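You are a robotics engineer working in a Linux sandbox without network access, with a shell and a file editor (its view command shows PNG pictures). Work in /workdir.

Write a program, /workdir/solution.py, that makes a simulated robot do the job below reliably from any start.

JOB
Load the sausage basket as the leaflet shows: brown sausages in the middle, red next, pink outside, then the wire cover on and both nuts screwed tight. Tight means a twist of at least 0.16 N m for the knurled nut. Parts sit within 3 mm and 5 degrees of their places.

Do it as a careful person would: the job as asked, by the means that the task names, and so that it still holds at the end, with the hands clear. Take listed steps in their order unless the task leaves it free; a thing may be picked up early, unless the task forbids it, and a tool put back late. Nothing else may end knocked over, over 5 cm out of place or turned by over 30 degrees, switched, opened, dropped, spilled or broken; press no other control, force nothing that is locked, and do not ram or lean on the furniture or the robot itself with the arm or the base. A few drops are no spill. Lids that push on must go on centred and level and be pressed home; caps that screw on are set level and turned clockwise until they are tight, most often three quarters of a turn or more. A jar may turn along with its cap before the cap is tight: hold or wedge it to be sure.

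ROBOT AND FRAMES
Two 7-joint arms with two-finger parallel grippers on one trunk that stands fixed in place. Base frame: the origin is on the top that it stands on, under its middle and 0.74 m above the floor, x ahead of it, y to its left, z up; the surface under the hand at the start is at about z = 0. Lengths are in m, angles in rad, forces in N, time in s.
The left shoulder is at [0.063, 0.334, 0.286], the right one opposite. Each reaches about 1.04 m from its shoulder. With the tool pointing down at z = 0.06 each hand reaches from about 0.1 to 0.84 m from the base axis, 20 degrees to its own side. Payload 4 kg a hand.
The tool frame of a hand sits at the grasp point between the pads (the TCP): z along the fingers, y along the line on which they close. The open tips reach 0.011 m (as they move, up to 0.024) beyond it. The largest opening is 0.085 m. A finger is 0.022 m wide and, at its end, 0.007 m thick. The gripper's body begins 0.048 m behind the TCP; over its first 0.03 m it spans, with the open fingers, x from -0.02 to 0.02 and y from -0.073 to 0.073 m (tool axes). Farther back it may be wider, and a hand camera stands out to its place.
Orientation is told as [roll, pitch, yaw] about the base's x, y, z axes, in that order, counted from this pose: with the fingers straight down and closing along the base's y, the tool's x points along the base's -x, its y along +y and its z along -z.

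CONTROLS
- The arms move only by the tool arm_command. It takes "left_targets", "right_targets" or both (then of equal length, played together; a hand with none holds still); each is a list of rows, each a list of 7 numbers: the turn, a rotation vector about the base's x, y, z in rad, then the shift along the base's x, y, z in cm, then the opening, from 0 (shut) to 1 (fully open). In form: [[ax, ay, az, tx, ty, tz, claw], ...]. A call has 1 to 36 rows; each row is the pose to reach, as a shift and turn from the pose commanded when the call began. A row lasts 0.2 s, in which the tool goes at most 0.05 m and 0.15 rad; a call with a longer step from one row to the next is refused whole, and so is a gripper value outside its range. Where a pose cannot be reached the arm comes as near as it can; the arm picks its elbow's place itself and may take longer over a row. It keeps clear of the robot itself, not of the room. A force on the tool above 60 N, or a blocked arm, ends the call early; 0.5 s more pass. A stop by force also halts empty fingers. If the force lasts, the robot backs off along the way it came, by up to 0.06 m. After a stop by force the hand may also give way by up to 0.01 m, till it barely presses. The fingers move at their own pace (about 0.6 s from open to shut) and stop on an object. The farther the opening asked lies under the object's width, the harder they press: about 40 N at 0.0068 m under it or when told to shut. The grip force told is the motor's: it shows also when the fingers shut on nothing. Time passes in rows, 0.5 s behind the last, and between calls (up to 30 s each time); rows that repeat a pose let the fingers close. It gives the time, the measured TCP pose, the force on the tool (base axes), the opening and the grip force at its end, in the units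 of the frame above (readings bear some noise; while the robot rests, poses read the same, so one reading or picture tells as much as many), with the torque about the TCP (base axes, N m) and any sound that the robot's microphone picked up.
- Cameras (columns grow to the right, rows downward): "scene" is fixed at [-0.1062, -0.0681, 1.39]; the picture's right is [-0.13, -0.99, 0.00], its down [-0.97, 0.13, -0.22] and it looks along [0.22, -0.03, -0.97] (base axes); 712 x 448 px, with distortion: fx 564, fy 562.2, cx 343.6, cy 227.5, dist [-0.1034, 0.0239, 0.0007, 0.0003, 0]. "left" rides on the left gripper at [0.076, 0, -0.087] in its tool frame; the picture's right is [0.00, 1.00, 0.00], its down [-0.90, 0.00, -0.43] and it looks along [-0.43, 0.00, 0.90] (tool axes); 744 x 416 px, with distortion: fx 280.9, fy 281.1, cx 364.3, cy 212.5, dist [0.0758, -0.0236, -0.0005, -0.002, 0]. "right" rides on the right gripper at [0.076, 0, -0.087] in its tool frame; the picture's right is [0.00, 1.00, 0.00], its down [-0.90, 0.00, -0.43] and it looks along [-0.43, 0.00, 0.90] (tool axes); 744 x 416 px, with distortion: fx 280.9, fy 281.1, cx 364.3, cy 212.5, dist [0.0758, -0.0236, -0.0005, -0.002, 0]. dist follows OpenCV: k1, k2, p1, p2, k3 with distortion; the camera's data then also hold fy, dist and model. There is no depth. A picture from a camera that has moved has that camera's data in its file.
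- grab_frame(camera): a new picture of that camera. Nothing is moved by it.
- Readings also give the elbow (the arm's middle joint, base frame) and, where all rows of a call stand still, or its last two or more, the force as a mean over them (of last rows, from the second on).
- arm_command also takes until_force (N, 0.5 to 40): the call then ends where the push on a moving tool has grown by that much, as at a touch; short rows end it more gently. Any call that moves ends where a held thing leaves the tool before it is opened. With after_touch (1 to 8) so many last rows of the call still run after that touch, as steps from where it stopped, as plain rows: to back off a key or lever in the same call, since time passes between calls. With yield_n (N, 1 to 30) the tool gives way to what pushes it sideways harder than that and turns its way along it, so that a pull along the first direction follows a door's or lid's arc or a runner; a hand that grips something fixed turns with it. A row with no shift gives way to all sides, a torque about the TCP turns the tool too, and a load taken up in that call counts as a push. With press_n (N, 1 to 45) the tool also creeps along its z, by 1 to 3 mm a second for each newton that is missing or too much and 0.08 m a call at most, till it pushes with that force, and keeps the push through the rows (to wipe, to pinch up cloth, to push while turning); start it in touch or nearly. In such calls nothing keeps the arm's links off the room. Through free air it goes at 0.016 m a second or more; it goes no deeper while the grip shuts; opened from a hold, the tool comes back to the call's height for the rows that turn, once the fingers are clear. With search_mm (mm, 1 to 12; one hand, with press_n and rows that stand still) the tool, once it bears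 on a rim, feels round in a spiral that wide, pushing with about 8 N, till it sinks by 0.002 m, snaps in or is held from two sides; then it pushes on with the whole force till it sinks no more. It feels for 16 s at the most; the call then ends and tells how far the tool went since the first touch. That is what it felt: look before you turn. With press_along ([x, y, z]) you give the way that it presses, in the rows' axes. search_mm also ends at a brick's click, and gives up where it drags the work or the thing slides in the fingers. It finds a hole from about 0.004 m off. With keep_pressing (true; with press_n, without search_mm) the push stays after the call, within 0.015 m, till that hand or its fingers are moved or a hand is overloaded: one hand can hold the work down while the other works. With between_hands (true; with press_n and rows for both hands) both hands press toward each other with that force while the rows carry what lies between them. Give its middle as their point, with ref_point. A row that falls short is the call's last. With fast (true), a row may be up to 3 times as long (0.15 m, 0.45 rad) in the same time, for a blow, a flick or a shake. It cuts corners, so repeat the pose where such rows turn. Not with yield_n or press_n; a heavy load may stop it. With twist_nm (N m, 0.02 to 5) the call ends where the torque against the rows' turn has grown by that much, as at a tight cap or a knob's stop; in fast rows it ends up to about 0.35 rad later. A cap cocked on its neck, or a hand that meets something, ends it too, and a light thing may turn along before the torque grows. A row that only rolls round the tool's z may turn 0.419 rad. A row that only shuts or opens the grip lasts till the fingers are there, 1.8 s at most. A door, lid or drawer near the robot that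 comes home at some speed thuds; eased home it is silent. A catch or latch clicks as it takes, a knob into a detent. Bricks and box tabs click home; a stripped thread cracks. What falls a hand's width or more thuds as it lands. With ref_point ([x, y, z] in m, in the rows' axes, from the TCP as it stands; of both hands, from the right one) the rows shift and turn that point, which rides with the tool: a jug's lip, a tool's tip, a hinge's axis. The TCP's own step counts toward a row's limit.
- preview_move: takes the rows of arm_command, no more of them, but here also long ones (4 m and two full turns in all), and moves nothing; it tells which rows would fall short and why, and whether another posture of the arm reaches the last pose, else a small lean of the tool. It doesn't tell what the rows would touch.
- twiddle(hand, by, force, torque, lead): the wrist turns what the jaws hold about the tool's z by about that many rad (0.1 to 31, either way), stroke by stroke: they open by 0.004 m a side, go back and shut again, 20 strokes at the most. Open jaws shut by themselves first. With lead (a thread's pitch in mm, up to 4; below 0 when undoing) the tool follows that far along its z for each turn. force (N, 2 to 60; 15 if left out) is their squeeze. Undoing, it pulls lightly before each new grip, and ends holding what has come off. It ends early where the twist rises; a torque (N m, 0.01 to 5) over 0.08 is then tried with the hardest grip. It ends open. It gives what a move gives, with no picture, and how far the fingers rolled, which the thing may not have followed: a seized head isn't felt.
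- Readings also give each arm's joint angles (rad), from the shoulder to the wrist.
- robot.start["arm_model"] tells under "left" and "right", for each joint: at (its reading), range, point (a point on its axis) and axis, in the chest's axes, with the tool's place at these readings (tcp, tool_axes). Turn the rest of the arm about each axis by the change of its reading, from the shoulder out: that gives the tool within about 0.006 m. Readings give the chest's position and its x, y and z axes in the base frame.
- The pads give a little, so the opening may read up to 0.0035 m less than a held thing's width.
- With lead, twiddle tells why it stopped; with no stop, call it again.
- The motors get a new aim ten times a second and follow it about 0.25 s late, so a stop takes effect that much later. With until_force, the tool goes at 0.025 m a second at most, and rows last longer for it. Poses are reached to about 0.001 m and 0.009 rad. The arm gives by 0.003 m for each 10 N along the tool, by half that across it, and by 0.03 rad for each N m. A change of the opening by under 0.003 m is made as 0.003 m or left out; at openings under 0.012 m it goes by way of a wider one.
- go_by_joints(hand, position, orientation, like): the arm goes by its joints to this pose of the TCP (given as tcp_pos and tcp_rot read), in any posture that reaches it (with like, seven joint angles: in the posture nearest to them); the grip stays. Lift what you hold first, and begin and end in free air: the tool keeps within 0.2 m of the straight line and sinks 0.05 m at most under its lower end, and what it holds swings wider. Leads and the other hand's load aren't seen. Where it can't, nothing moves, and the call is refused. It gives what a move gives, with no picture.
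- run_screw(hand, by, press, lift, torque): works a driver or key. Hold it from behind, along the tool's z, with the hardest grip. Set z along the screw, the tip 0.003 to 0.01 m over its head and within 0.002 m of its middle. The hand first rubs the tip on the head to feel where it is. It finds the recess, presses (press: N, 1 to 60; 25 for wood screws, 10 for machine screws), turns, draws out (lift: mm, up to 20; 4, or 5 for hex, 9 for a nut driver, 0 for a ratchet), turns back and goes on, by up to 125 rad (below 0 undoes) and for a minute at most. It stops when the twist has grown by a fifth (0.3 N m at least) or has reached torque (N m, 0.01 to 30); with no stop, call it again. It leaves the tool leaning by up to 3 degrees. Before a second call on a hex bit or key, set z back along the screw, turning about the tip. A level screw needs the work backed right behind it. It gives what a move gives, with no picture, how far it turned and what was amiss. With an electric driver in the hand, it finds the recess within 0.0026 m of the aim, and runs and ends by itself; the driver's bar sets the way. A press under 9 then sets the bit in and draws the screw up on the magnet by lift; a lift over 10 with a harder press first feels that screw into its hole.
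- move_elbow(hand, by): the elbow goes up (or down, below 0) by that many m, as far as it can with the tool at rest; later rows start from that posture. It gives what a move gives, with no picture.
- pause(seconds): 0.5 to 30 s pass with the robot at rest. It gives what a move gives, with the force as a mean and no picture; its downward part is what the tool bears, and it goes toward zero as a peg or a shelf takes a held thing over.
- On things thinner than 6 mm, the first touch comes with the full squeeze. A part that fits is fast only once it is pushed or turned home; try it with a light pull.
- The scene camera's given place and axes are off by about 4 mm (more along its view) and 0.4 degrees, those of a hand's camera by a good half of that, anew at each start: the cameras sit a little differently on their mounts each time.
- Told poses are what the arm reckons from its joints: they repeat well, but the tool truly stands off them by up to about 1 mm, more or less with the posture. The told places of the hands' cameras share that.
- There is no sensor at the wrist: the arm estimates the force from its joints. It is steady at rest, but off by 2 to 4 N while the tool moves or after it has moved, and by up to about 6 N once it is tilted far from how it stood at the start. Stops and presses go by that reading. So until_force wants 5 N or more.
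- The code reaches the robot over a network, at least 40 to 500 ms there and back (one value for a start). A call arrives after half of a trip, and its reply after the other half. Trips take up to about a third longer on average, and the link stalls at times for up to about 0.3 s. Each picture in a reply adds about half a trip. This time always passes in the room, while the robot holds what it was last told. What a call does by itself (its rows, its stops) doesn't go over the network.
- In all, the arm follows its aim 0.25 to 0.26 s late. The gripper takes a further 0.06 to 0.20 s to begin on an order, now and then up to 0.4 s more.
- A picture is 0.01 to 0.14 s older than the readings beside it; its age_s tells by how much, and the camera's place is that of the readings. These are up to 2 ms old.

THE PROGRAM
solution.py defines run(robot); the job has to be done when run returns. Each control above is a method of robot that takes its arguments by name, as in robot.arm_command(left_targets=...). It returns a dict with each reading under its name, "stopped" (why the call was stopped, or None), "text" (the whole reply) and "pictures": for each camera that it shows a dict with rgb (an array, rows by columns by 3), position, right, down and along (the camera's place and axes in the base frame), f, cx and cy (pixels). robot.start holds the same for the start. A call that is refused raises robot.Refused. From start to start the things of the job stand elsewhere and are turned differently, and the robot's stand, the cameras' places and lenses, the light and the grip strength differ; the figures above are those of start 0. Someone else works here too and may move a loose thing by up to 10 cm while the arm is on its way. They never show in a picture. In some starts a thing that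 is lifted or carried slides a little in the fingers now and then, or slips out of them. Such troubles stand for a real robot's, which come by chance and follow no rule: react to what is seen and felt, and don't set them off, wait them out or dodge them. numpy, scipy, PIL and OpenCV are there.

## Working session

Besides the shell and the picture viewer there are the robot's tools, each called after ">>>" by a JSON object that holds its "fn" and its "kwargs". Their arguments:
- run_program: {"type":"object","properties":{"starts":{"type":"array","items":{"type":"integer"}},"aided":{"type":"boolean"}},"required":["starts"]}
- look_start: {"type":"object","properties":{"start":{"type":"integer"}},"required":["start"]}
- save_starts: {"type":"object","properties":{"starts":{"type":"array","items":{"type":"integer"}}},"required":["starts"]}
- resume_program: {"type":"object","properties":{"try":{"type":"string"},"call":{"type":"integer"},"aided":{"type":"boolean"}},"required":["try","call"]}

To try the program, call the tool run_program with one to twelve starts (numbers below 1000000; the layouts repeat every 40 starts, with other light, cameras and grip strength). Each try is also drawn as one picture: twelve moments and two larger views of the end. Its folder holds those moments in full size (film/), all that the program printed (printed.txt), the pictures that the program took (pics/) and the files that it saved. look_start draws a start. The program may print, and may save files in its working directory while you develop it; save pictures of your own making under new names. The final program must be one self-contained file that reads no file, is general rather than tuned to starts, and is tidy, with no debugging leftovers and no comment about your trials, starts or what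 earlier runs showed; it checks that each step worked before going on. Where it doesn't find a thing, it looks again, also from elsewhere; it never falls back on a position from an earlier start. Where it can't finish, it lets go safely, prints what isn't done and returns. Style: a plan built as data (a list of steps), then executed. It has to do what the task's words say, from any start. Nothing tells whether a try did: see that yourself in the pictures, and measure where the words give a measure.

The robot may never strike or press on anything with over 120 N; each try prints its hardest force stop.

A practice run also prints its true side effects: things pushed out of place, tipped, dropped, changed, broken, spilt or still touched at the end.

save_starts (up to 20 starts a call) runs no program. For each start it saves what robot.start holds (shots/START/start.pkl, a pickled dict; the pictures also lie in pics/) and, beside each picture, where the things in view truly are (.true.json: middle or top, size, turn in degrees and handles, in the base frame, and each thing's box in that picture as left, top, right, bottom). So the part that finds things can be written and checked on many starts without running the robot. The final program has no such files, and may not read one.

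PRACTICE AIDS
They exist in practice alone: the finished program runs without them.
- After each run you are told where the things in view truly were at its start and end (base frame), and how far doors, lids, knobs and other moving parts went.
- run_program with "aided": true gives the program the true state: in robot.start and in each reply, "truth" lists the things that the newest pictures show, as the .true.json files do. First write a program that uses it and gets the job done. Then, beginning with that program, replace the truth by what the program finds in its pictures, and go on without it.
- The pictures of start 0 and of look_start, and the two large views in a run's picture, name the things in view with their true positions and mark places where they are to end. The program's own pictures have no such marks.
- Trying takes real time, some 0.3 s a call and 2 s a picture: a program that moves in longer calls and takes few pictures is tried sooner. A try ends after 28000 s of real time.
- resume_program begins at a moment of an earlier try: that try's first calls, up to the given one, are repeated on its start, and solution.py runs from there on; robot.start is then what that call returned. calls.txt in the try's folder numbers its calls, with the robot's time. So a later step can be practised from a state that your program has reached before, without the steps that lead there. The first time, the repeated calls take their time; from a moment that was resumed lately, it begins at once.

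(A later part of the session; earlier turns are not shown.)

```bash
cd /workdir; cat src/a_head.py src/b_arm.py
```

```text
"""Load the sausage basket: brown, red and pink sausages, then the wire cover, then both nuts.

Lengths are in m and angles in rad. A pose is a 4 x 4 matrix in the base frame.
"""
import itertools
from collections import Counter
from dataclasses import dataclass, replace

import cv2
import numpy as np
from scipy import ndimage
from scipy.spatial.transform import Rotation

HANDS = ("left", "right")
X, Y, Z = np.eye(3)
DOWN = np.diag([-1.0, 1.0, -1.0])
FULL_OPENING = 0.085
STIFFNESS = 3300    # of an arm along its tool, N / m

# The parts, in their own frames: x along their length, z up.
SAUSAGE_RADIUS, SAUSAGE_HALF = 0.0115, 0.0414
NUT_RADIUS, HUB_RADIUS, BORE_RADIUS = 0.0119, 0.0068, 0.00345
NUT_HALF, NUT_WAIST, NUT_LEAD = 0.008, -0.0022, 0.001       # the knurl lies above the waist, the hub below it
STUD_X, STUD_SHOULDER, STUD_TOP = 0.127, 0.0395, 0.052
BOARD, SLOT_Z, HANDLE_Z = 0.008, 0.026, 0.035
STARTED_NUT_Z, TIGHT_NUT_Z = 0.057, 0.0515
START_TURN = 0.5
SAUSAGES = ("brown", "red", "pink")


class Trouble(Exception):
    """A step did not work this time."""


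# ---------------------------------------------------------------- geometry

def turn(axis, angle):
    """Rotation matrices about the coordinate axis 0, 1 or 2."""
    i, j = (axis + 1) % 3, (axis + 2) % 3
    m = np.zeros(np.shape(angle) + (3, 3))
    m[..., axis, axis] = 1
    m[..., i, i] = m[..., j, j] = np.cos(angle)
    m[..., j, i] = np.sin(angle)
    m[..., i, j] = -m[..., j, i]
    return m


def pose(position=(0, 0, 0), axes=np.eye(3)):
    m = np.eye(4)
    m[:3, :3], m[:3, 3] = axes, position
    return m


def lying(x, y, z, yaw, lean=0.0):
    return pose((x, y, z), turn(2, yaw) @ turn(1, lean))


def shifted(frame, by):
    return pose(frame[:3, 3] + by, frame[:3, :3])


def carry(frame, points):
    return np.asarray(points, float) @ frame[:3, :3].T + frame[:3, 3]


def inverse(frame):
    return pose(-frame[:3, 3] @ frame[:3, :3], frame[:3, :3].T)


def heading(frame):
    return np.arctan2(-frame[0, 1], frame[1, 1])


def leaning(frame):
    """How far a frame is tipped about its own y."""
    return np.arctan2(-frame[2, 0], frame[2, 2])


def wrap(angle, period=2 * np.pi):
    return (angle + period / 2) % period - period / 2


def norm(vectors):
    return np.linalg.norm(vectors, axis=-1)


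def unit(vectors):
    return vectors / (norm(vectors)[..., None] + 1e-12)


def box(frame, low, high, radius=0.0):
    """A solid: the box between two corners in a frame, swollen by a radius."""
    low, high = np.array(low, float), np.array(high, float)
    return carry(frame, (low + high) / 2), frame[:3, :3], (high - low) / 2, radius


def rod(start, end, radius):
    along = np.subtract(end, start)
    axes = np.linalg.svd(along[None])[2].T
    return np.add(start, end) / 2, axes, X * norm(along) / 2, radius


def distance(points, solids):
    """From each point to the nearest of the solids; below zero inside one."""
    nearest = np.ones(points.shape[:-1])
    for centre, axes, half, radius in solids:
        over = np.abs((points - centre) @ axes) - half
        nearest = np.minimum(nearest, norm(np.maximum(over, 0)) + np.minimum(over.max(-1), 0) - radius)
    return nearest


# ---------------------------------------------------------------- the robot's shape

def finger_reach(opening):
    """How far the finger tips stand out beyond the TCP."""
    return np.sqrt(0.057 ** 2 - (opening / 2 - 0.0063) ** 2) - 0.033


def hand_balls(opening):
    """The hand as balls (x, y, z, radius) in the tool frame."""
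    tip, half = finger_reach(opening), opening / 2
    balls = [(0, 0, -0.072, 0.03), (0, 0, -0.11, 0.042), (0, 0, -0.16, 0.048), (0, 0, -0.21, 0.05),
             (0.08, 0, -0.095, 0.03), (0.05, 0.025, -0.165, 0.028), (0.05, -0.025, -0.165, 0.028)]
    for side in (1, -1):
        balls += [(0, side * (0.034 + 0.4 * half), -0.066, 0.024), (0, side * (half + 0.014), tip - 0.057, 0.018),
                  (0, side * (half + 0.008), tip - 0.036, 0.012), (0, side * (half + 0.008), tip - 0.023, 0.007)]
        balls += [(x, side * (half + 0.0035), tip - z, 0.004) for x in (-0.007, 0.007) for z in (0.004, 0.016)]
    return np.array(balls)


class Arm:
    """Kinematics of one arm; all methods take many postures at once."""
    UPPER, FORE, HAND = 0.4208, 0.3143, 0.3095
    LOW = np.array([-3.054, -2.199, -3.054, 0.035, -3.054, -2.042, -3.054])
    HIGH = np.array([3.054, 2.199, 3.054, 2.531, 3.054, 2.042, 3.054])
    RADII = np.array([0.05, 0.055, 0.07, 0.05, 0.045, 0.045, 0.062, 0.048])

    def __init__(self, hand):
        side = 1 if hand == "left" else -1
        self.shoulder = np.array([0.06, 0.33 * side, 0.2859])
        self.offsets = 0.0117 * side, -0.0128 * side
        self.signs = np.array([-side, 1, side, 1, side, 1, side])
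        self.column = rod(self.shoulder * (1, 1, 0), self.shoulder, 0.05)

    def forward(self, joints):
        """Shoulder, elbow, wrist, TCP and the tool's axes."""
        t = np.moveaxis(joints * self.signs, -1, 0)
        first = turn(2, t[0]) @ turn(1, t[1])
        upper = first @ turn(2, t[2])
        fore = upper @ turn(1, t[3])
        tool = fore @ turn(2, t[4]) @ turn(1, t[5]) @ turn(2, t[6] + np.pi)
        shoulder = self.shoulder + self.offsets[0] * first[..., 1]
        elbow = shoulder + self.UPPER * upper[..., 2] + self.offsets[1] * upper[..., 1]
        wrist = elbow + self.FORE * fore[..., 2]
        return shoulder, elbow, wrist, wrist + self.HAND * tool[..., 2], tool

    def tool(self, joints):
        return pose(*self.forward(joints)[3:])

    def stretch(self, tool):
        """From the shoulder to the wrist."""
        return carry(tool, -self.HAND * Z) - self.shoulder

    def within_reach(self, tool):
        return 0.25 < norm(self.stretch(tool)) < 0.72

    def solve(self, tool):
        """The postures that reach a pose, finely spaced along the first joint."""
        reach, side = self.stretch(tool), self.offsets[1]
        t0 = np.arctan2(reach[1], reach[0]) + np.linspace(-1.6, 1.6, 129)
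        u = reach @ turn(2, t0) - self.offsets[0] * Y
        bend = (norm(u) ** 2 - side ** 2 - self.UPPER ** 2 - self.FORE ** 2) / (2 * self.UPPER * self.FORE)
        t3 = np.arccos(np.clip(bend, -1, 1))
        out, up = self.FORE * np.sin(t3), self.UPPER + self.FORE * bend
        swivel = u[:, 1] / np.hypot(out, side)
        real = (abs(bend) < 1) & (abs(swivel) < 1)
        t2 = np.arcsin(np.clip(swivel, -1, 1)) - np.arctan2(side, out)
        t1 = np.arctan2(u[:, 0], u[:, 2]) - np.arctan2(out * np.cos(t2) - side * np.sin(t2), up)
        m = np.swapaxes(turn(2, t0) @ turn(1, t1) @ turn(2, t2) @ turn(1, t3), 1, 2) @ tool[:3, :3]
        t4, t5 = np.arctan2(m[:, 1, 2], m[:, 0, 2]), np.arccos(np.clip(m[:, 2, 2], -1, 1))
        t6 = np.arctan2(m[:, 2, 1], -m[:, 2, 0]) - np.pi
        joints = wrap(np.stack([t0, t1, t2, t3, t4, t5, t6], 1)[real]) * self.signs
        return joints[self.slack(joints) > 0.1]

    def slack(self, joints):
        return np.minimum(joints - self.LOW, self.HIGH - joints).min(-1)

    def balls(self, joints):
        """The middles of balls of RADII along the links, then the TCP and the tool's axes."""
        shoulder, elbow, wrist, tcp, axes = self.forward(joints)
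        points = [shoulder + (elbow - shoulder) * f for f in (0.5, 0.75, 1)]
        points += [elbow + (wrist - elbow) * f for f in (0.25, 0.5, 0.75, 1)] + [wrist + 0.055 * axes[..., 2]]
        return np.stack(points, -2), tcp, axes

    def solids(self, joints):
        shoulder, elbow, wrist, tcp, axes = self.forward(joints)
        tool = pose(tcp, axes)
        return [rod(shoulder, elbow, 0.065), rod(elbow, wrist, 0.06), rod(wrist, carry(tool, -0.1 * Z), 0.05),
                box(tool, (0, -0.045, -0.17), (0.07, 0.045, -0.07), 0.03),
                box(tool, (0, -0.045, -0.07), (0, 0.045, 0.005), 0.022)]


ARMS = {hand: Arm(hand) for hand in HANDS}
TRUNK = [arm.column for arm in ARMS.values()] + [
    rod((0, 0, 0), (0, 0, 0.07), 0.052), rod((0.01, 0, 0.09), (-0.05, 0, 0.12), 0.04),
    rod((0, 0, 0.09), (-0.2, 0, 0.75), 0.035), rod((-0.15, 0.03, 0.83), (-0.15, -0.03, 0.83), 0.11)]


def rest_postures(edge):
    """The arms fold back out of the way; with the fence close by, the right one stays in front and goes high."""
    right = [-0.3, -0.8, -0.25, 1.45, 0, 1.85, 0] if edge < -0.405 else [0.6, 0.25, 0.25, 0.8, 0, 1.75, 0]
    return {"left": np.array([-0.5, -0.35, 0, 1.45, 0, 1.7, 0]), "right": np.array(right)}


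class Space:
    """The room that one arm has, given the tall things, the other arm and what the hand holds."""
    TRAVEL_HEIGHT = 0.085

    def __init__(self, hand, tall, other_joints, opening, load=()):
        self.arm, other = ARMS[hand], other_hand(hand)
        self.solids = tall + TRUNK + [(*solid[:3], solid[3] + 0.015) for solid in ARMS[other].solids(other_joints)]
        self.opening, self.balls = opening, np.vstack([hand_balls(opening), *load])

    def hand_gap(self, tool, small=()):
        points = carry(tool, self.balls[:, :3])
        return (np.minimum(distance(points, self.solids + list(small)), points[:, 2]) - self.balls[:, 3]).min()

    def link_gap(self, joints):
        points, tcp, axes = self.arm.balls(joints)
        gap = np.minimum(distance(points, self.solids), points[..., 2] - self.TRAVEL_HEIGHT) - Arm.RADII
        camera = tcp + axes @ (0.06, 0, -0.12)
        return np.minimum(gap.min(-1), norm(points[..., :3, :] - camera[..., None, :]).min(-1) - 0.13)

    def travel_gap(self, joints):
        """Clearance on the way, where the hand stays above the things on the table."""
        tcp, axes = self.arm.forward(joints)[3:]
        points = tcp[..., None, :] + self.balls[:, :3] @ np.swapaxes(axes, -1, -2)
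        gap = np.minimum(distance(points, self.solids), points[..., 2] - self.TRAVEL_HEIGHT) - self.balls[:, 3]
        return np.minimum(gap.min(-1), self.link_gap(joints))

    def posture(self, tools, leap=0.7):
        """The easiest posture for the first pose from which the others follow: (strain, joints) or None."""
        if not all(self.arm.within_reach(tool) for tool in tools):
            return None
        for count, tool in enumerate(tools):
            joints = self.arm.solve(tool)
            gap = self.link_gap(joints)
            joints, gap = joints[gap > 0.012], gap[gap > 0.012]
            if not len(joints):
                return None
            strain = (20 * np.maximum(0.07 - gap, 0) + 2 * np.maximum(0.4 - self.arm.slack(joints), 0)
                      + 2 * np.maximum(0.7 - joints[:, 3], 0) + 2 * np.maximum(0.5 - abs(joints[:, 5]), 0)
                      + 0.3 * joints[:, 2] ** 2 + 2 * np.maximum(-0.6 - joints[:, 1], 0))
            if count == 0:
                first, last, worst = joints, joints, strain
                continue
            steps = abs(last[:, None] - joints).max(-1)
            nearest = norm(last[:, None] - joints).argmin(1)
            worst = np.maximum(worst, strain[nearest]) + 99 * (steps[np.arange(len(last)), nearest] > leap)
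            last = joints[nearest]
        return (worst.min(), first[worst.argmin()]) if worst.min() < 99 else None

    def route(self, start, goal, random):
        """Postures from start to goal with clear straight joint moves between them."""
        ends = self.travel_gap(np.array([start, goal]))

        def clear(a, b):
            way = np.linspace(a, b, int(abs(b - a).max() / 0.03) + 2)
            least = np.minimum(ends[0] - 0.002 + 0.03 * norm(way - start), ends[1] - 0.002 + 0.03 * norm(way - goal))
            return bool((self.travel_gap(way) > np.minimum(least, 0.02)).all())

        if clear(start, goal):
            return [goal]
        for spread in (0.15, 0.3, 0.5, 0.8):
            vias = start + (goal - start) * random.random((400, 1)) + random.normal(0, spread, (400, 7))
            vias = vias[(self.arm.slack(vias) > 0.1) & (self.travel_gap(vias) > 0.035)]
            outs = [via for via in vias[np.argsort(norm(vias - start))][:40] if clear(start, via)]
            ins = [via for via in vias[np.argsort(norm(vias - goal))][:40] if clear(via, goal)]
            pairs = sorted(itertools.product(outs, ins),
                           key=lambda p: norm(p[0] - start) + norm(p[1] - p[0]) + norm(goal - p[1]))
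            for out, into in pairs[:60]:
                if clear(out, into):
                    return [into, goal] if clear(start, into) else [out, goal] if clear(out, goal) else [out, into, goal]
        raise Trouble("no clear way for the arm")


def other_hand(hand):
    return HANDS[1 - HANDS.index(hand)]
```

```bash
cd /workdir; cat src/c_things.py src/d_view.py
```

```text
# ---------------------------------------------------------------- things, and ways to take them

BASKET_BARS = [bar for side in (1, -1) for bar in (
    ((-0.137, side * 0.060 - 0.003, 0.004), (0.137, side * 0.060 + 0.003, 0.022)),
    ((side * 0.127 - 0.010, -0.057, 0.004), (side * 0.127 + 0.010, 0.057, 0.0125)),
    ((-0.117, side * 0.033 - 0.005, 0.004), (0.117, side * 0.033 + 0.005, 0.0135)))]
WIRE_RADIUS = 0.00125
COVER_WIRES = ([((-0.127, y, 0.002), (0.127, y, 0.002)) for y in (0.0501, 0.0331, 0.0161, -0.0161, -0.0331, -0.0501)]
               + [((x, -0.05, 0.006), (x, 0.05, 0.006)) for x in (0.04, -0.04)]
               + [((x, y, 0.0026), (x, 5 * y, 0.0026)) for x in (0.127, -0.127) for y in (0.01, -0.01)])


@dataclass(eq=False)
class Thing:
    """Sausages and nuts have their frame in the middle, basket and cover at the underside."""
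    kind: str
    frame: np.ndarray
    turned: float = None    # how far a nut is screwed on, once its thread has caught
    tight: bool = False
    doubt: float = 0.01     # how far off the frame may be
    seen: bool = False      # whether the newest picture showed it
    dazzled: bool = False   # whether that picture was burnt out there
    held: bool = False
    placed: bool = False    # whether the inspections found it in its seat
    offsets: tuple = ()     # how far from its seat each of them saw it
    colours: tuple = ()     # what each clear look took a sausage for
    lost: bool = False

    @property
    def place(self):
        return self.frame[:3, 3]

    @property
    def fallen(self):
        return self.frame[2, 2] < 0.85

    def solids(self):
        frame = self.frame
        if self.kind in SAUSAGES:
            return [box(frame, -SAUSAGE_HALF * X, SAUSAGE_HALF * X, SAUSAGE_RADIUS)]
        if self.kind == "nut":
            return [box(frame, (-0.005, -0.005, -0.001), (0.005, 0.005, 0.001), 0.007)]
        if self.kind == "cover":
            return [box(frame, (-0.13, -0.052, 0), (0.13, 0.052, 0.003)),
                    box(frame, (-0.05, -0.009, 0.006), (0.05, 0.009, 0.043))]
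        return ([box(frame, *bar) for bar in BASKET_BARS]
                + [box(frame, (-0.117, y - 0.005, 0), (0.117, y + 0.005, 0.027)) for y in (0.033, -0.033)]
                + [box(frame, (x, 0, 0), (x, 0, top - radius), radius)
                   for x in (STUD_X, -STUD_X) for top, radius in ((STUD_SHOULDER, 0.007), (STUD_TOP, 0.003))])

    def blinds(self):
        """The solids that hide what lies behind them."""
        if self.kind != "cover":
            return self.solids()
        return self.solids()[1:] + [box(self.frame, *np.sort(wire, 0), WIRE_RADIUS) for wire in COVER_WIRES]


@dataclass(eq=False)
class Goal:
    """Where a thing is to go: a frame on another thing or, without one, on the table."""
    seat: np.ndarray
    base: Thing = None

    @property
    def frame(self):
        return self.base.frame @ self.seat if self.base else self.seat


@dataclass
class Grip:
    """How the fingers take one kind of thing."""
    width: float        # the opening that reads when it is held
    squeeze: float      # the opening to ask for
    ready: float        # the opening on the way down
    release: float      # the opening that lets it go
    middle: float       # the height in the thing's frame that the fingers aim at
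    depth: float        # how far below that the tips go
    floor: float        # how far below that a corner of the tips may go
    yaws: tuple
    rolls: tuple
    shifts: tuple
    outline: list       # the thing as balls, in its frame

    def tool(self, pitch, shift=0.0):
        """The tool's pose in the thing's frame."""
        axes = turn(1, pitch) @ DOWN
        corner = 0.004 + 0.007 * abs(np.sin(pitch)) - 0.004 * abs(np.cos(pitch))
        tip = (shift + 0.005 * axes[0, 2], 0, self.middle + np.sign(axes[2, 2]) * min(self.depth, self.floor - corner))
        return pose(tip - finger_reach(self.width) * axes[:, 2], axes)

    def load(self, in_hand):
        """The held thing as balls in the tool frame."""
        balls = np.array(self.outline, float)
        return [np.column_stack([carry(in_hand, balls[:, :3]), balls[:, 3]])]


GRIPS = dict.fromkeys(SAUSAGES, Grip(
    0.0223, 0.0195, 0.034, 0.029, 0.0, 0.0065, 0.009, (0, np.pi), (0, 0.15, -0.15, 0.3, -0.3), (0, 0.013, -0.013),
    [(x, 0, 0, SAUSAGE_RADIUS) for x in np.linspace(-SAUSAGE_HALF, SAUSAGE_HALF, 5)]))
GRIPS["cover"] = Grip(
    0.018, 0.0, 0.04, 0.034, HANDLE_Z, 0.012, 0.016, (0, np.pi), (0,), (0,),
    [(x, y, 0.003, 0.003) for x in np.linspace(-0.134, 0.134, 7) for y in (-0.05, 0.05)])
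GRIPS["nut"] = Grip(
    0.0248, 0.0, 0.04, 0.033, 0.0, 0.004, 0.006, tuple(np.arange(12) * np.pi / 6), (0,), (0,),
    [(0, 0, 0, 0.008)])
PITCHES = (0, 0.15, -0.15, 0.3, -0.3, 0.45, -0.45, 0.6, -0.6, 0.8, -0.8, 0.95, -0.95)
SKEWS = ((0.0, None), (0.45, 0.055), (0.9, 0.08))   # wide fingers set askew turn a sausage their way as they shut
NEAR, HOVER = 0.028, 0.075


def approach(tool):
    """The poses from which a hand comes to a tool pose: from afar along its fingers, then straight down."""
    near = shifted(tool, NEAR * Z)
    return [shifted(near, -HOVER * tool[:3, 2]), near, tool]


@dataclass
class Reach:
    """A way to bring a hand to a frame: the frame is turned by `variant`, and the tool stands at `tool` in that."""
    cost: float
    target: object
    variant: np.ndarray
    tool: np.ndarray
    joints: np.ndarray
    opening: float
    sweep: float

    def tool_at(self, frame):
        return frame @ self.variant @ self.tool


def screwed(tool, centre, angle):
    """A tool pose turned clockwise about the upright through a point, going down with the thread."""
    axes = turn(2, -angle)
    return pose(centre - axes @ centre - Z * NUT_LEAD * angle / (2 * np.pi), axes) @ tool


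def tilt_cost(tool):
    """Upright fingers are best; leaning the camera toward the table spoils its view the most."""
    pitch = leaning(tool @ pose(axes=DOWN))
    return 0.75 * abs(pitch) - 0.35 * pitch if abs(pitch) < 1.05 and abs(tool[2, 1]) < 0.35 else np.inf


def easiest_reach(space, targets, tool, variants, start, bound=np.inf, sweep=0.0):
    """Of (target, frame, small solids) and (cost, variant), the cheapest Reach under the bound, or None.

    With a sweep, the hand must also be able to turn that far about the target.
    """
    best = None
    for (cost, variant), (target, frame, small) in itertools.product(variants, targets):
        tools = approach(frame @ variant @ tool)
        cost += tilt_cost(tools[2])
        if cost >= bound:
            continue
        tools += [screwed(tools[2], frame[:3, 3], a) for a in np.linspace(0, sweep, int(np.ceil(sweep / 0.5)) + 1)[1:]]
        if not all(space.arm.within_reach(t) for t in tools):
            continue
        gap = min(space.hand_gap(t) for t in tools[:2] + tools[3:])
        fit = min(space.hand_gap(t, small) for t in tools[2:]) if gap > 0.008 else -1
        if fit < -0.007 or space.hand_gap(tools[2]) < -0.0005:
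            continue
        cost += 30 * max(0.025 - gap, 0) + 400 * max(0.001 - fit, 0)
        found = space.posture(tools) if cost < bound else None
        if found:
            cost += found[0] + 0.03 * norm(found[1] - start)
            if cost < bound:
                best, bound = Reach(cost, target, variant, tool, found[1], space.opening, sweep), cost
    return best


def variants_of(yaws, rolls, fingers=None, floor=1.0):
    """The turns of a frame that serve alike, with their costs. Fingers (balls) are raised till they are above the floor."""
    variants = []
    for roll, yaw in itertools.product(rolls, yaws):
        axes = turn(2, yaw) @ turn(0, roll)
        lift = 0 if fingers is None or not roll else max((fingers[:, 3] - fingers[:, :3] @ axes[2]).max() - floor, 0)
        variants.append((3 * abs(roll) + 500 * lift, pose(lift * Z, axes)))
    return variants


def leaflet_solid(frame, half_width=0.21):
    """A leaflet that leans back from the middle of its front foot."""
    return box(frame @ pose(axes=turn(1, np.pi / 6)), (0, -half_width, -0.05), (0.15, half_width, 0.305))


def tall_things(edge, leaflet):
    """Fence, leaflets and the next job's gear; a leaflet that is not yet seen may stand anywhere at the back."""
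    room = np.eye(4)
    return [box(room, (-2, -3, -1), (2, edge - 0.02, 3)), box(room, (0.9, -3, -1), (2, 3, 3)),
            box(room, (0.1, edge + 0.94, -1), (2, 3, 0.25)), leaflet_solid(lying(0.44, edge + 1.18, 0, 0), 0.4),
            leaflet_solid(lying(0.44, edge + 0.4, 0, 0), 0.4) if leaflet is None else leaflet_solid(leaflet)]



# ---------------------------------------------------------------- pictures

def ramp(values, zero, one):
    return np.clip((values - zero) / (one - zero), 0, 1)


def grid(xs, ys, z):
    return np.stack(np.broadcast_arrays(xs[:, None], ys, z), -1)


def struck(eye, points, solids, margin=0.0, beyond=0.0):
    """Which sight lines to the points, or that much farther, pass through one of the solids."""
    hit = np.zeros(points.shape[:-1], bool)
    lengths = norm(points - eye)
    for centre, axes, half, radius in solids:
        start, way = (eye - centre) @ axes, (points - eye) @ axes / lengths[..., None] + 1e-9
        near = -start / way - (half + radius + margin) / abs(way)
        far = -start / way + (half + radius + margin) / abs(way)
        hit |= np.maximum(near.max(-1), 0) < np.minimum(far.min(-1), lengths + beyond)
    return hit


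class Camera:
    """A lens at a place; its frame has x to the picture's right, y down and z along the view."""

    def __init__(self, picture, frame=None):
        axes = np.column_stack([picture[name] for name in ("right", "down", "along")])
        self.frame = pose(picture["position"], axes) if frame is None else frame
        self.focus, self.centre = np.array([picture["f"], picture["fy"]]), np.array([picture["cx"], picture["cy"]])
        self.lens, self.size = picture["dist"], np.array(picture["rgb"].shape[1::-1])

    @property
    def eye(self):
        return self.frame[:3, 3]

    def project(self, points):
        """Pixels; what lies far outside of the picture gets a pixel outside of it."""
        local = carry(inverse(self.frame), points)
        plane = local[..., :2] / np.maximum(local[..., 2:], 1e-3)
        x, y, square = plane[..., 0], plane[..., 1], (plane ** 2).sum(-1)
        k1, k2, p1, p2, k3 = self.lens
        bent = plane * (1 + square * (k1 + square * (k2 + square * k3)))[..., None]
        bent += np.stack([2 * p1 * x * y + p2 * (square + 2 * x * x), 2 * p2 * x * y + p1 * (square + 2 * y * y)], -1)
        wide = np.sqrt(square) > 1.1 * norm(self.size / 2 / self.focus)
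        return np.where(wide[..., None], -99.0, bent * self.focus + self.centre)

    def sees(self, points, blinds, margin=0.0):
        seen = (abs(self.project(points) - self.size / 2) < self.size / 2 - 5).all(-1)
        seen[seen] = ~struck(self.eye, points[seen], blinds, margin)
        return seen


class View(Camera):
    """A picture, with how much each pixel looks like each material. Colours are judged against the blue table."""

    def __init__(self, picture, frame=None):
        super().__init__(picture, frame)
        self.rgb = cv2.GaussianBlur(picture["rgb"].astype(np.float32), (0, 0), 0.5)
        white = ramp(self.rgb.min(-1), 238, 252)
        self.glare = cv2.erode(white, np.ones((5, 5)))
        logs = np.log(self.rgb + 10)
        tones = np.dstack([logs[..., 0] - logs[..., 1], logs[..., 1] - logs[..., 2], logs.mean(-1)])
        ground = grid(np.arange(-0.06, 0.7, 0.01), np.arange(-0.9, 0.6, 0.01), 0.0)
        samples = self.sample(tones, self.project(ground[self.sees(ground, []) & (unit(self.eye - ground)[..., 2] > 0.4)]))
        samples = samples if len(samples) > 100 else tones[::8, ::8].reshape(-1, 3)
        samples = samples[samples[:, 2] > np.percentile(samples[:, 2], 90) - 1.2]
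        warmth = samples[:, :2].sum(1)
        table = np.median(samples[warmth < np.percentile(warmth, 10) + 0.08], 0)
        self.tones = tones - table.astype(np.float32) + np.float32([-0.19, -0.11, 0])
        red, yellow, light = np.moveaxis(self.tones, -1, 0)
        blue, rosy = ramp(red + yellow, -0.08, -0.22), ramp(yellow - red, 0.25, 0.1)
        self.materials = {
            "table": blue,
            "pink": np.dstack([np.maximum(ramp(red, -0.02, 0.12) * rosy, white / 2), 3 * ramp(red, -0.1, 0.12) * rosy]),
            "brown": np.dstack([ramp(red, 0.05, 0.15), 2 * ramp(red, -0.1, 0.25)]),
            "red": ramp(red, 0.12, 0.35),
            "brass": np.dstack([5 * np.maximum(yellow - np.maximum(red, 0) / 3 - 0.05, 0) * np.exp(light),
                                2 * light * ramp(yellow - np.maximum(red, 0), -0.02, 0.04) * (1 - blue),
                                ramp(yellow - np.maximum(red, 0), -0.05, 0.15)]),
            "dark": (1 - blue) * ramp(light, 0.1, -0.2) * ramp(red, 0.15, 0.07),
            "pale": (1 - blue) * ramp(light, -0.3, 0.05) * ramp(red, 0.2, 0.1)}

    @staticmethod
    def sample(image, pixels):
        rows = pixels.astype(np.float32).reshape(-1, pixels.shape[-2], 2)
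        values = cv2.remap(image, rows, None, cv2.INTER_LINEAR, borderMode=cv2.BORDER_REPLICATE) if rows.size else image[:0]
        return values.reshape(pixels.shape[:-1] + image.shape[2:])

    def light(self, points):
        return self.sample(self.tones, self.project(points))[..., 2]

    def dazzled(self, points):
        """Which points lie where the picture is burnt out."""
        return self.sample(self.glare, self.project(points)) > 0.6

    def edges(self, material, pixels, depth):
        """Along rows of pixels half a pixel apart: how clearly the material, judged over `depth` of them, ends at each."""
        slope = norm(np.gradient(self.sample(self.rgb, pixels), axis=1)) * 2
        sharp = (slope / (ndimage.maximum_filter1d(slope, 2 * depth + 1, axis=1) + 1e-3)) ** 4
        if material is None:
            return sharp * ramp(slope, 2, 14)
        side = np.r_[np.ones(depth - 1) / (depth - 1), 0]
        signs = np.atleast_3d(self.sample(self.materials[material], pixels))
        step = ndimage.correlate1d(signs, np.r_[side, 0, -side[::-1]], axis=1).max(-1)
        return sharp * ramp(slope, 1, 5) * ramp(ndimage.maximum_filter1d(step, 3, axis=1), 0.05, 0.45)


# ---------------------------------------------------------------- outlines
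# An outline is an array with three vectors for each of its points: place, direction, and the way out of the thing.

def straight(start, end, out, spacing=0.004):
    count = int(norm(np.subtract(end, start)) / spacing) + 2
    places = np.linspace(start, end, 2 * count + 1)[1::2]
    return np.stack(np.broadcast_arrays(places, unit(np.subtract(end, start)), unit(np.array(out, float))), 1)


def circle(centre, radius, axis=Z, count=28):
    first = unit(np.cross(axis, X if abs(axis[0]) < 0.7 else Y))
    angles = np.linspace(0, 2 * np.pi, count, endpoint=False)[:, None]
    out = first * np.cos(angles) + np.cross(axis, first) * np.sin(angles)
    return np.stack([centre + abs(radius) * out, np.cross(axis, out), np.sign(radius) * out], 1)


def rod_outline(eye, start, end, radius, spacing=0.004):
    along = unit(np.subtract(end, start))
    toward = eye - start - along * ((eye - start) @ along)
    lean = min(radius / (norm(toward) + 1e-9), 1)
    outs = [lean * unit(toward) + side * np.sqrt(1 - lean ** 2) * np.cross(along, unit(toward)) for side in (1, -1)]
    return np.vstack([straight(start + radius * out, end + radius * out, out, spacing) for out in outs])


def bar_outline(eye, low, high):
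    """The edges of a box between a face that shows and one that does not."""
    corners, parts = np.array([low, high]), []
    shows = [eye < corners[0], eye > corners[1]]
    for along, first, second in itertools.product(range(3), (0, 1), (0, 1)):
        i, j = (along + 1) % 3, (along + 2) % 3
        if shows[first][i] != shows[second][j]:
            ends, out = corners.copy(), np.zeros(3)
            ends[:, i], ends[:, j], out[[i, j]] = corners[first, i], corners[second, j], (first - 0.5, second - 0.5)
            parts.append(straight(*ends, out, 0.005))
    return np.vstack(parts)


def sausage_outline(eye):
    radius = 0.97 * SAUSAGE_RADIUS
    parts = [rod_outline(eye, -SAUSAGE_HALF * X, SAUSAGE_HALF * X, radius)]
    for end in (SAUSAGE_HALF * X, -SAUSAGE_HALF * X):
        lean, toward = radius / norm(eye - end), unit(eye - end)
        rim = circle(end + radius * lean * toward, radius * np.sqrt(1 - lean ** 2), toward)
        parts.append(rim[(rim[:, 0] - end) @ end > 0])
    return np.vstack(parts)


def nut_outline(eye):
    """The rims and the bore that the nut does not hide itself; from the side, where its ridges mislead, the bare silhouette."""
    up = unit(eye)[2]
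    parts = [circle(NUT_HALF * Z, NUT_RADIUS), circle(NUT_WAIST * Z, NUT_RADIUS)]
    parts += [circle(-NUT_HALF * Z, HUB_RADIUS, count=16)] * int(up < 0.4)
    parts += [rod_outline(eye, NUT_WAIST * Z, NUT_HALF * Z, NUT_RADIUS, 0.003)] * int(abs(up) < 0.8)
    parts += [rod_outline(eye, -NUT_HALF * Z, NUT_WAIST * Z, HUB_RADIUS, 0.003)] * int(abs(up) < 0.4)
    line = np.vstack(parts)
    steps = np.arange(-0.015 if -0.8 < up < 0.6 else 0.001, 0.016, 0.002)
    sights = line[:, 0] + 0.0002 * line[:, 2] + unit(eye - line[:, 0]) * steps[:, None, None]
    inside = norm(sights[..., :2]) < np.where(sights[..., 2] > NUT_WAIST, NUT_RADIUS, HUB_RADIUS)
    bore = [circle(np.sign(up) * NUT_HALF * Z, -BORE_RADIUS, count=14)] * int(abs(up) > 0.4)
    return np.vstack([line[~(inside & (abs(sights[..., 2]) < NUT_HALF)).any(0)], *bore])


def cover_outline(eye):
    wires = [rod_outline(eye, np.array(start), np.array(end), WIRE_RADIUS, 0.008) for start, end in COVER_WIRES]
    eyelets = [circle(np.array([x, 0, 0.003]), r, count=n) for x in (STUD_X, -STUD_X) for r, n in ((0.0092, 28), (-0.0038, 14))]
    return np.vstack(wires + eyelets)


def basket_outline(eye):
    edges = np.vstack([bar_outline(eye, *bar) for bar in BASKET_BARS])
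    beside = edges[:, 0] + 0.001 * edges[:, 2]
    return edges[~struck(eye, beside, Thing("basket", np.eye(4)).solids(), beyond=1.0)]


def leaflet_outline(eye):
    up = turn(1, np.pi / 6) @ Z * 0.3
    return np.vstack([straight(-0.21 * Y, 0.21 * Y, -X - Z, 0.01)]
                     + [straight(y * Y, y * Y + up, y * Y, 0.01) for y in (0.21, -0.21)])


THICKNESS = {"pink": 0.005, "brown": 0.004, "red": 0.004, "brass": 0.0015, "dark": 0.002, "pale": 0.001, None: 0.001}
EDGE_BIAS = 0.5     # pixels by which all edges of a thing may seem moved outward


@dataclass
class Match:
    frame: np.ndarray
    share: float = 0.0      # how much of the outline is in sight
    agreement: float = 0.0  # how well that part lies on edges of the picture
    doubt: float = 1.0      # how far off that may still leave the thing's ends


def moved(frame, by):
    return frame @ pose(by[:3], Rotation.from_rotvec(by[3:6]).as_matrix())


def match(view, outline, material, frame, spread, blinds, reach=0.008):
    """Moves a frame, within the spread of its three shifts and three turns, till its outline lies on the picture's edges."""
    stiffness, total = np.diag(np.r_[spread, EDGE_BIAS] ** -2), np.zeros(7)
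    for width in (reach, reach / 3, 0.0):
        line = outline(carry(inverse(frame), view.eye))
        seen = view.sees(carry(frame, line[:, 0]), blinds, 0.001) & ~view.dazzled(carry(frame, line[:, 0]))
        if seen.sum() < 12:
            return Match(frame)
        places, along, out = np.moveaxis(line[seen], 1, 0)
        pixels = view.project(carry(frame, places))
        flows = np.stack([view.project(carry(frame, places + 1e-5 * axis)) - pixels for axis in np.eye(3)], -1) / 1e-5
        normals = unit(np.einsum("nij,nj->ni", flows, along) @ [[0, 1], [-1, 0]])
        normals *= np.sign(np.einsum("ni,nij,nj->n", normals, flows, out))[:, None]
        gains = np.einsum("ni,nij->nj", normals, flows)
        slopes = np.column_stack([gains, np.cross(places, gains), np.ones(len(gains))])
        first = np.clip(width / 2 * norm(gains), 1.2, 14)
        depth = int(np.clip(2 * THICKNESS[material] * np.median(norm(gains)), 3, 18))
        offsets = np.arange(-int(5 * first.max()) - depth, int(5 * first.max()) + depth + 1) / 2
        edges = view.edges(material, pixels[:, None] + offsets[:, None] * normals[:, None], depth)
        step = np.zeros(7)
        for narrowing in (1, 1, 0.7, 0.7, 0.5, 0.5):
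            blur = np.maximum(first * narrowing, 0.9)
            pull = edges * np.exp(-0.5 * ((offsets - (slopes @ step)[:, None]) / blur[:, None]) ** 2)
            targets = pull @ offsets / (pull.sum(1) + 1e-9)
            weights = 0.4 * pull.sum(1) / (pull.sum(1) + 1) / blur ** 2
            step = np.linalg.solve(slopes.T * weights @ slopes + stiffness, slopes.T * weights @ targets - stiffness @ total)
        frame, total = moved(frame, step), total + np.r_[step[:6], 0]
    found = (edges * np.exp(-0.5 * ((offsets - (slopes @ step)[:, None]) / np.maximum(0.0006 * norm(gains), 1)[:, None]) ** 2)).max(1)
    sides = np.maximum(unit(gains[:, :2]) @ [[1, -1, 0, 0], [0, 0, 1, -1]], 0) ** 2
    agreement = np.prod((found @ sides + found.mean()) / (sides.sum(0) + 1)) ** 0.25
    errors = np.sqrt(np.diag(np.linalg.inv(0.4 * slopes.T @ slopes + stiffness)))
    doubt = np.hypot(max(*errors[:2], errors[5] * (abs(line[:, 0, 0]).max() - NUT_RADIUS)), 0.004 * norm(frame[:3, 3] - view.eye))
    return Match(frame, seen.mean(), agreement, doubt)


def pad_outline(opening):
    """The clear edges of both finger pads, in the tool frame."""
    tip, parts = finger_reach(opening), []
    for side in (1, -1):
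        for start, end, out in (((-11, 0, -6), (-11, 0, -34), -X), ((4, 0, 0), (-4, 0, 0), Z), ((11, 1, -3), (11, 6, -3), Z),
                                ((11, 2, -37.5), (11, 6, -37.5), -Z), ((11, 7, -5), (11, 7, -35), Y),
                                ((11, 1.5, -5), (11, 1.5, -35), -Y)):
            ends = (np.array([start, end]) / 1000 + (0, opening / 2, tip)) * (1, side, 1)
            parts.append(straight(*ends, out * (1, side, 1), 0.002))
    return np.vstack(parts)


def finger_blinds(tool, opening):
    """What a hand's own palm and fingers hide from its camera."""
    tip, half, blinds = finger_reach(opening), opening / 2, [box(tool, (-0.02, -0.04, -0.1), (0.02, 0.04, -0.05))]
    for side in (1, -1):
        own = tool @ pose((0, side * half, tip), np.diag([1, side, 1]))
        blinds += [box(own, (-0.01, 0.0012, -0.06), (0.01, 0.007, -0.002)),
                   box(own, (-0.007, 0.007, -0.06), (0.007, 0.016, -0.016)),
                   box(own, (-0.014, 0.002, -0.08), (0.014, 0.02, -0.046))]
        knuckle, joint = carry(own, (0, 0.022, -0.056)), carry(tool, (0, side * 0.054, -0.075))
        blinds += [rod(knuckle + x * tool[:3, 0], joint + x * tool[:3, 0], 0.009) for x in (0.006, -0.006)]
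    return blinds


def true_mount(picture, tool, opening):
    """The camera's frame on its tool, corrected by where the finger pads show; None if they are not made out."""
    view = View(picture)
    told = inverse(view.frame) @ tool
    pads = pad_outline(opening) @ told[:3, :3].T + np.outer((1, 0, 0), told[:3, 3])
    best = max((match(view, lambda eye: pads, None, shifted(view.frame, view.frame[:3, :2] @ step), [0.004] * 6, [], 0.005)
                for step in itertools.product((0, 0.003, -0.003), repeat=2)), key=lambda found: found.agreement)
    return inverse(best.frame @ told) @ view.frame if best.agreement > 0.65 else None
```

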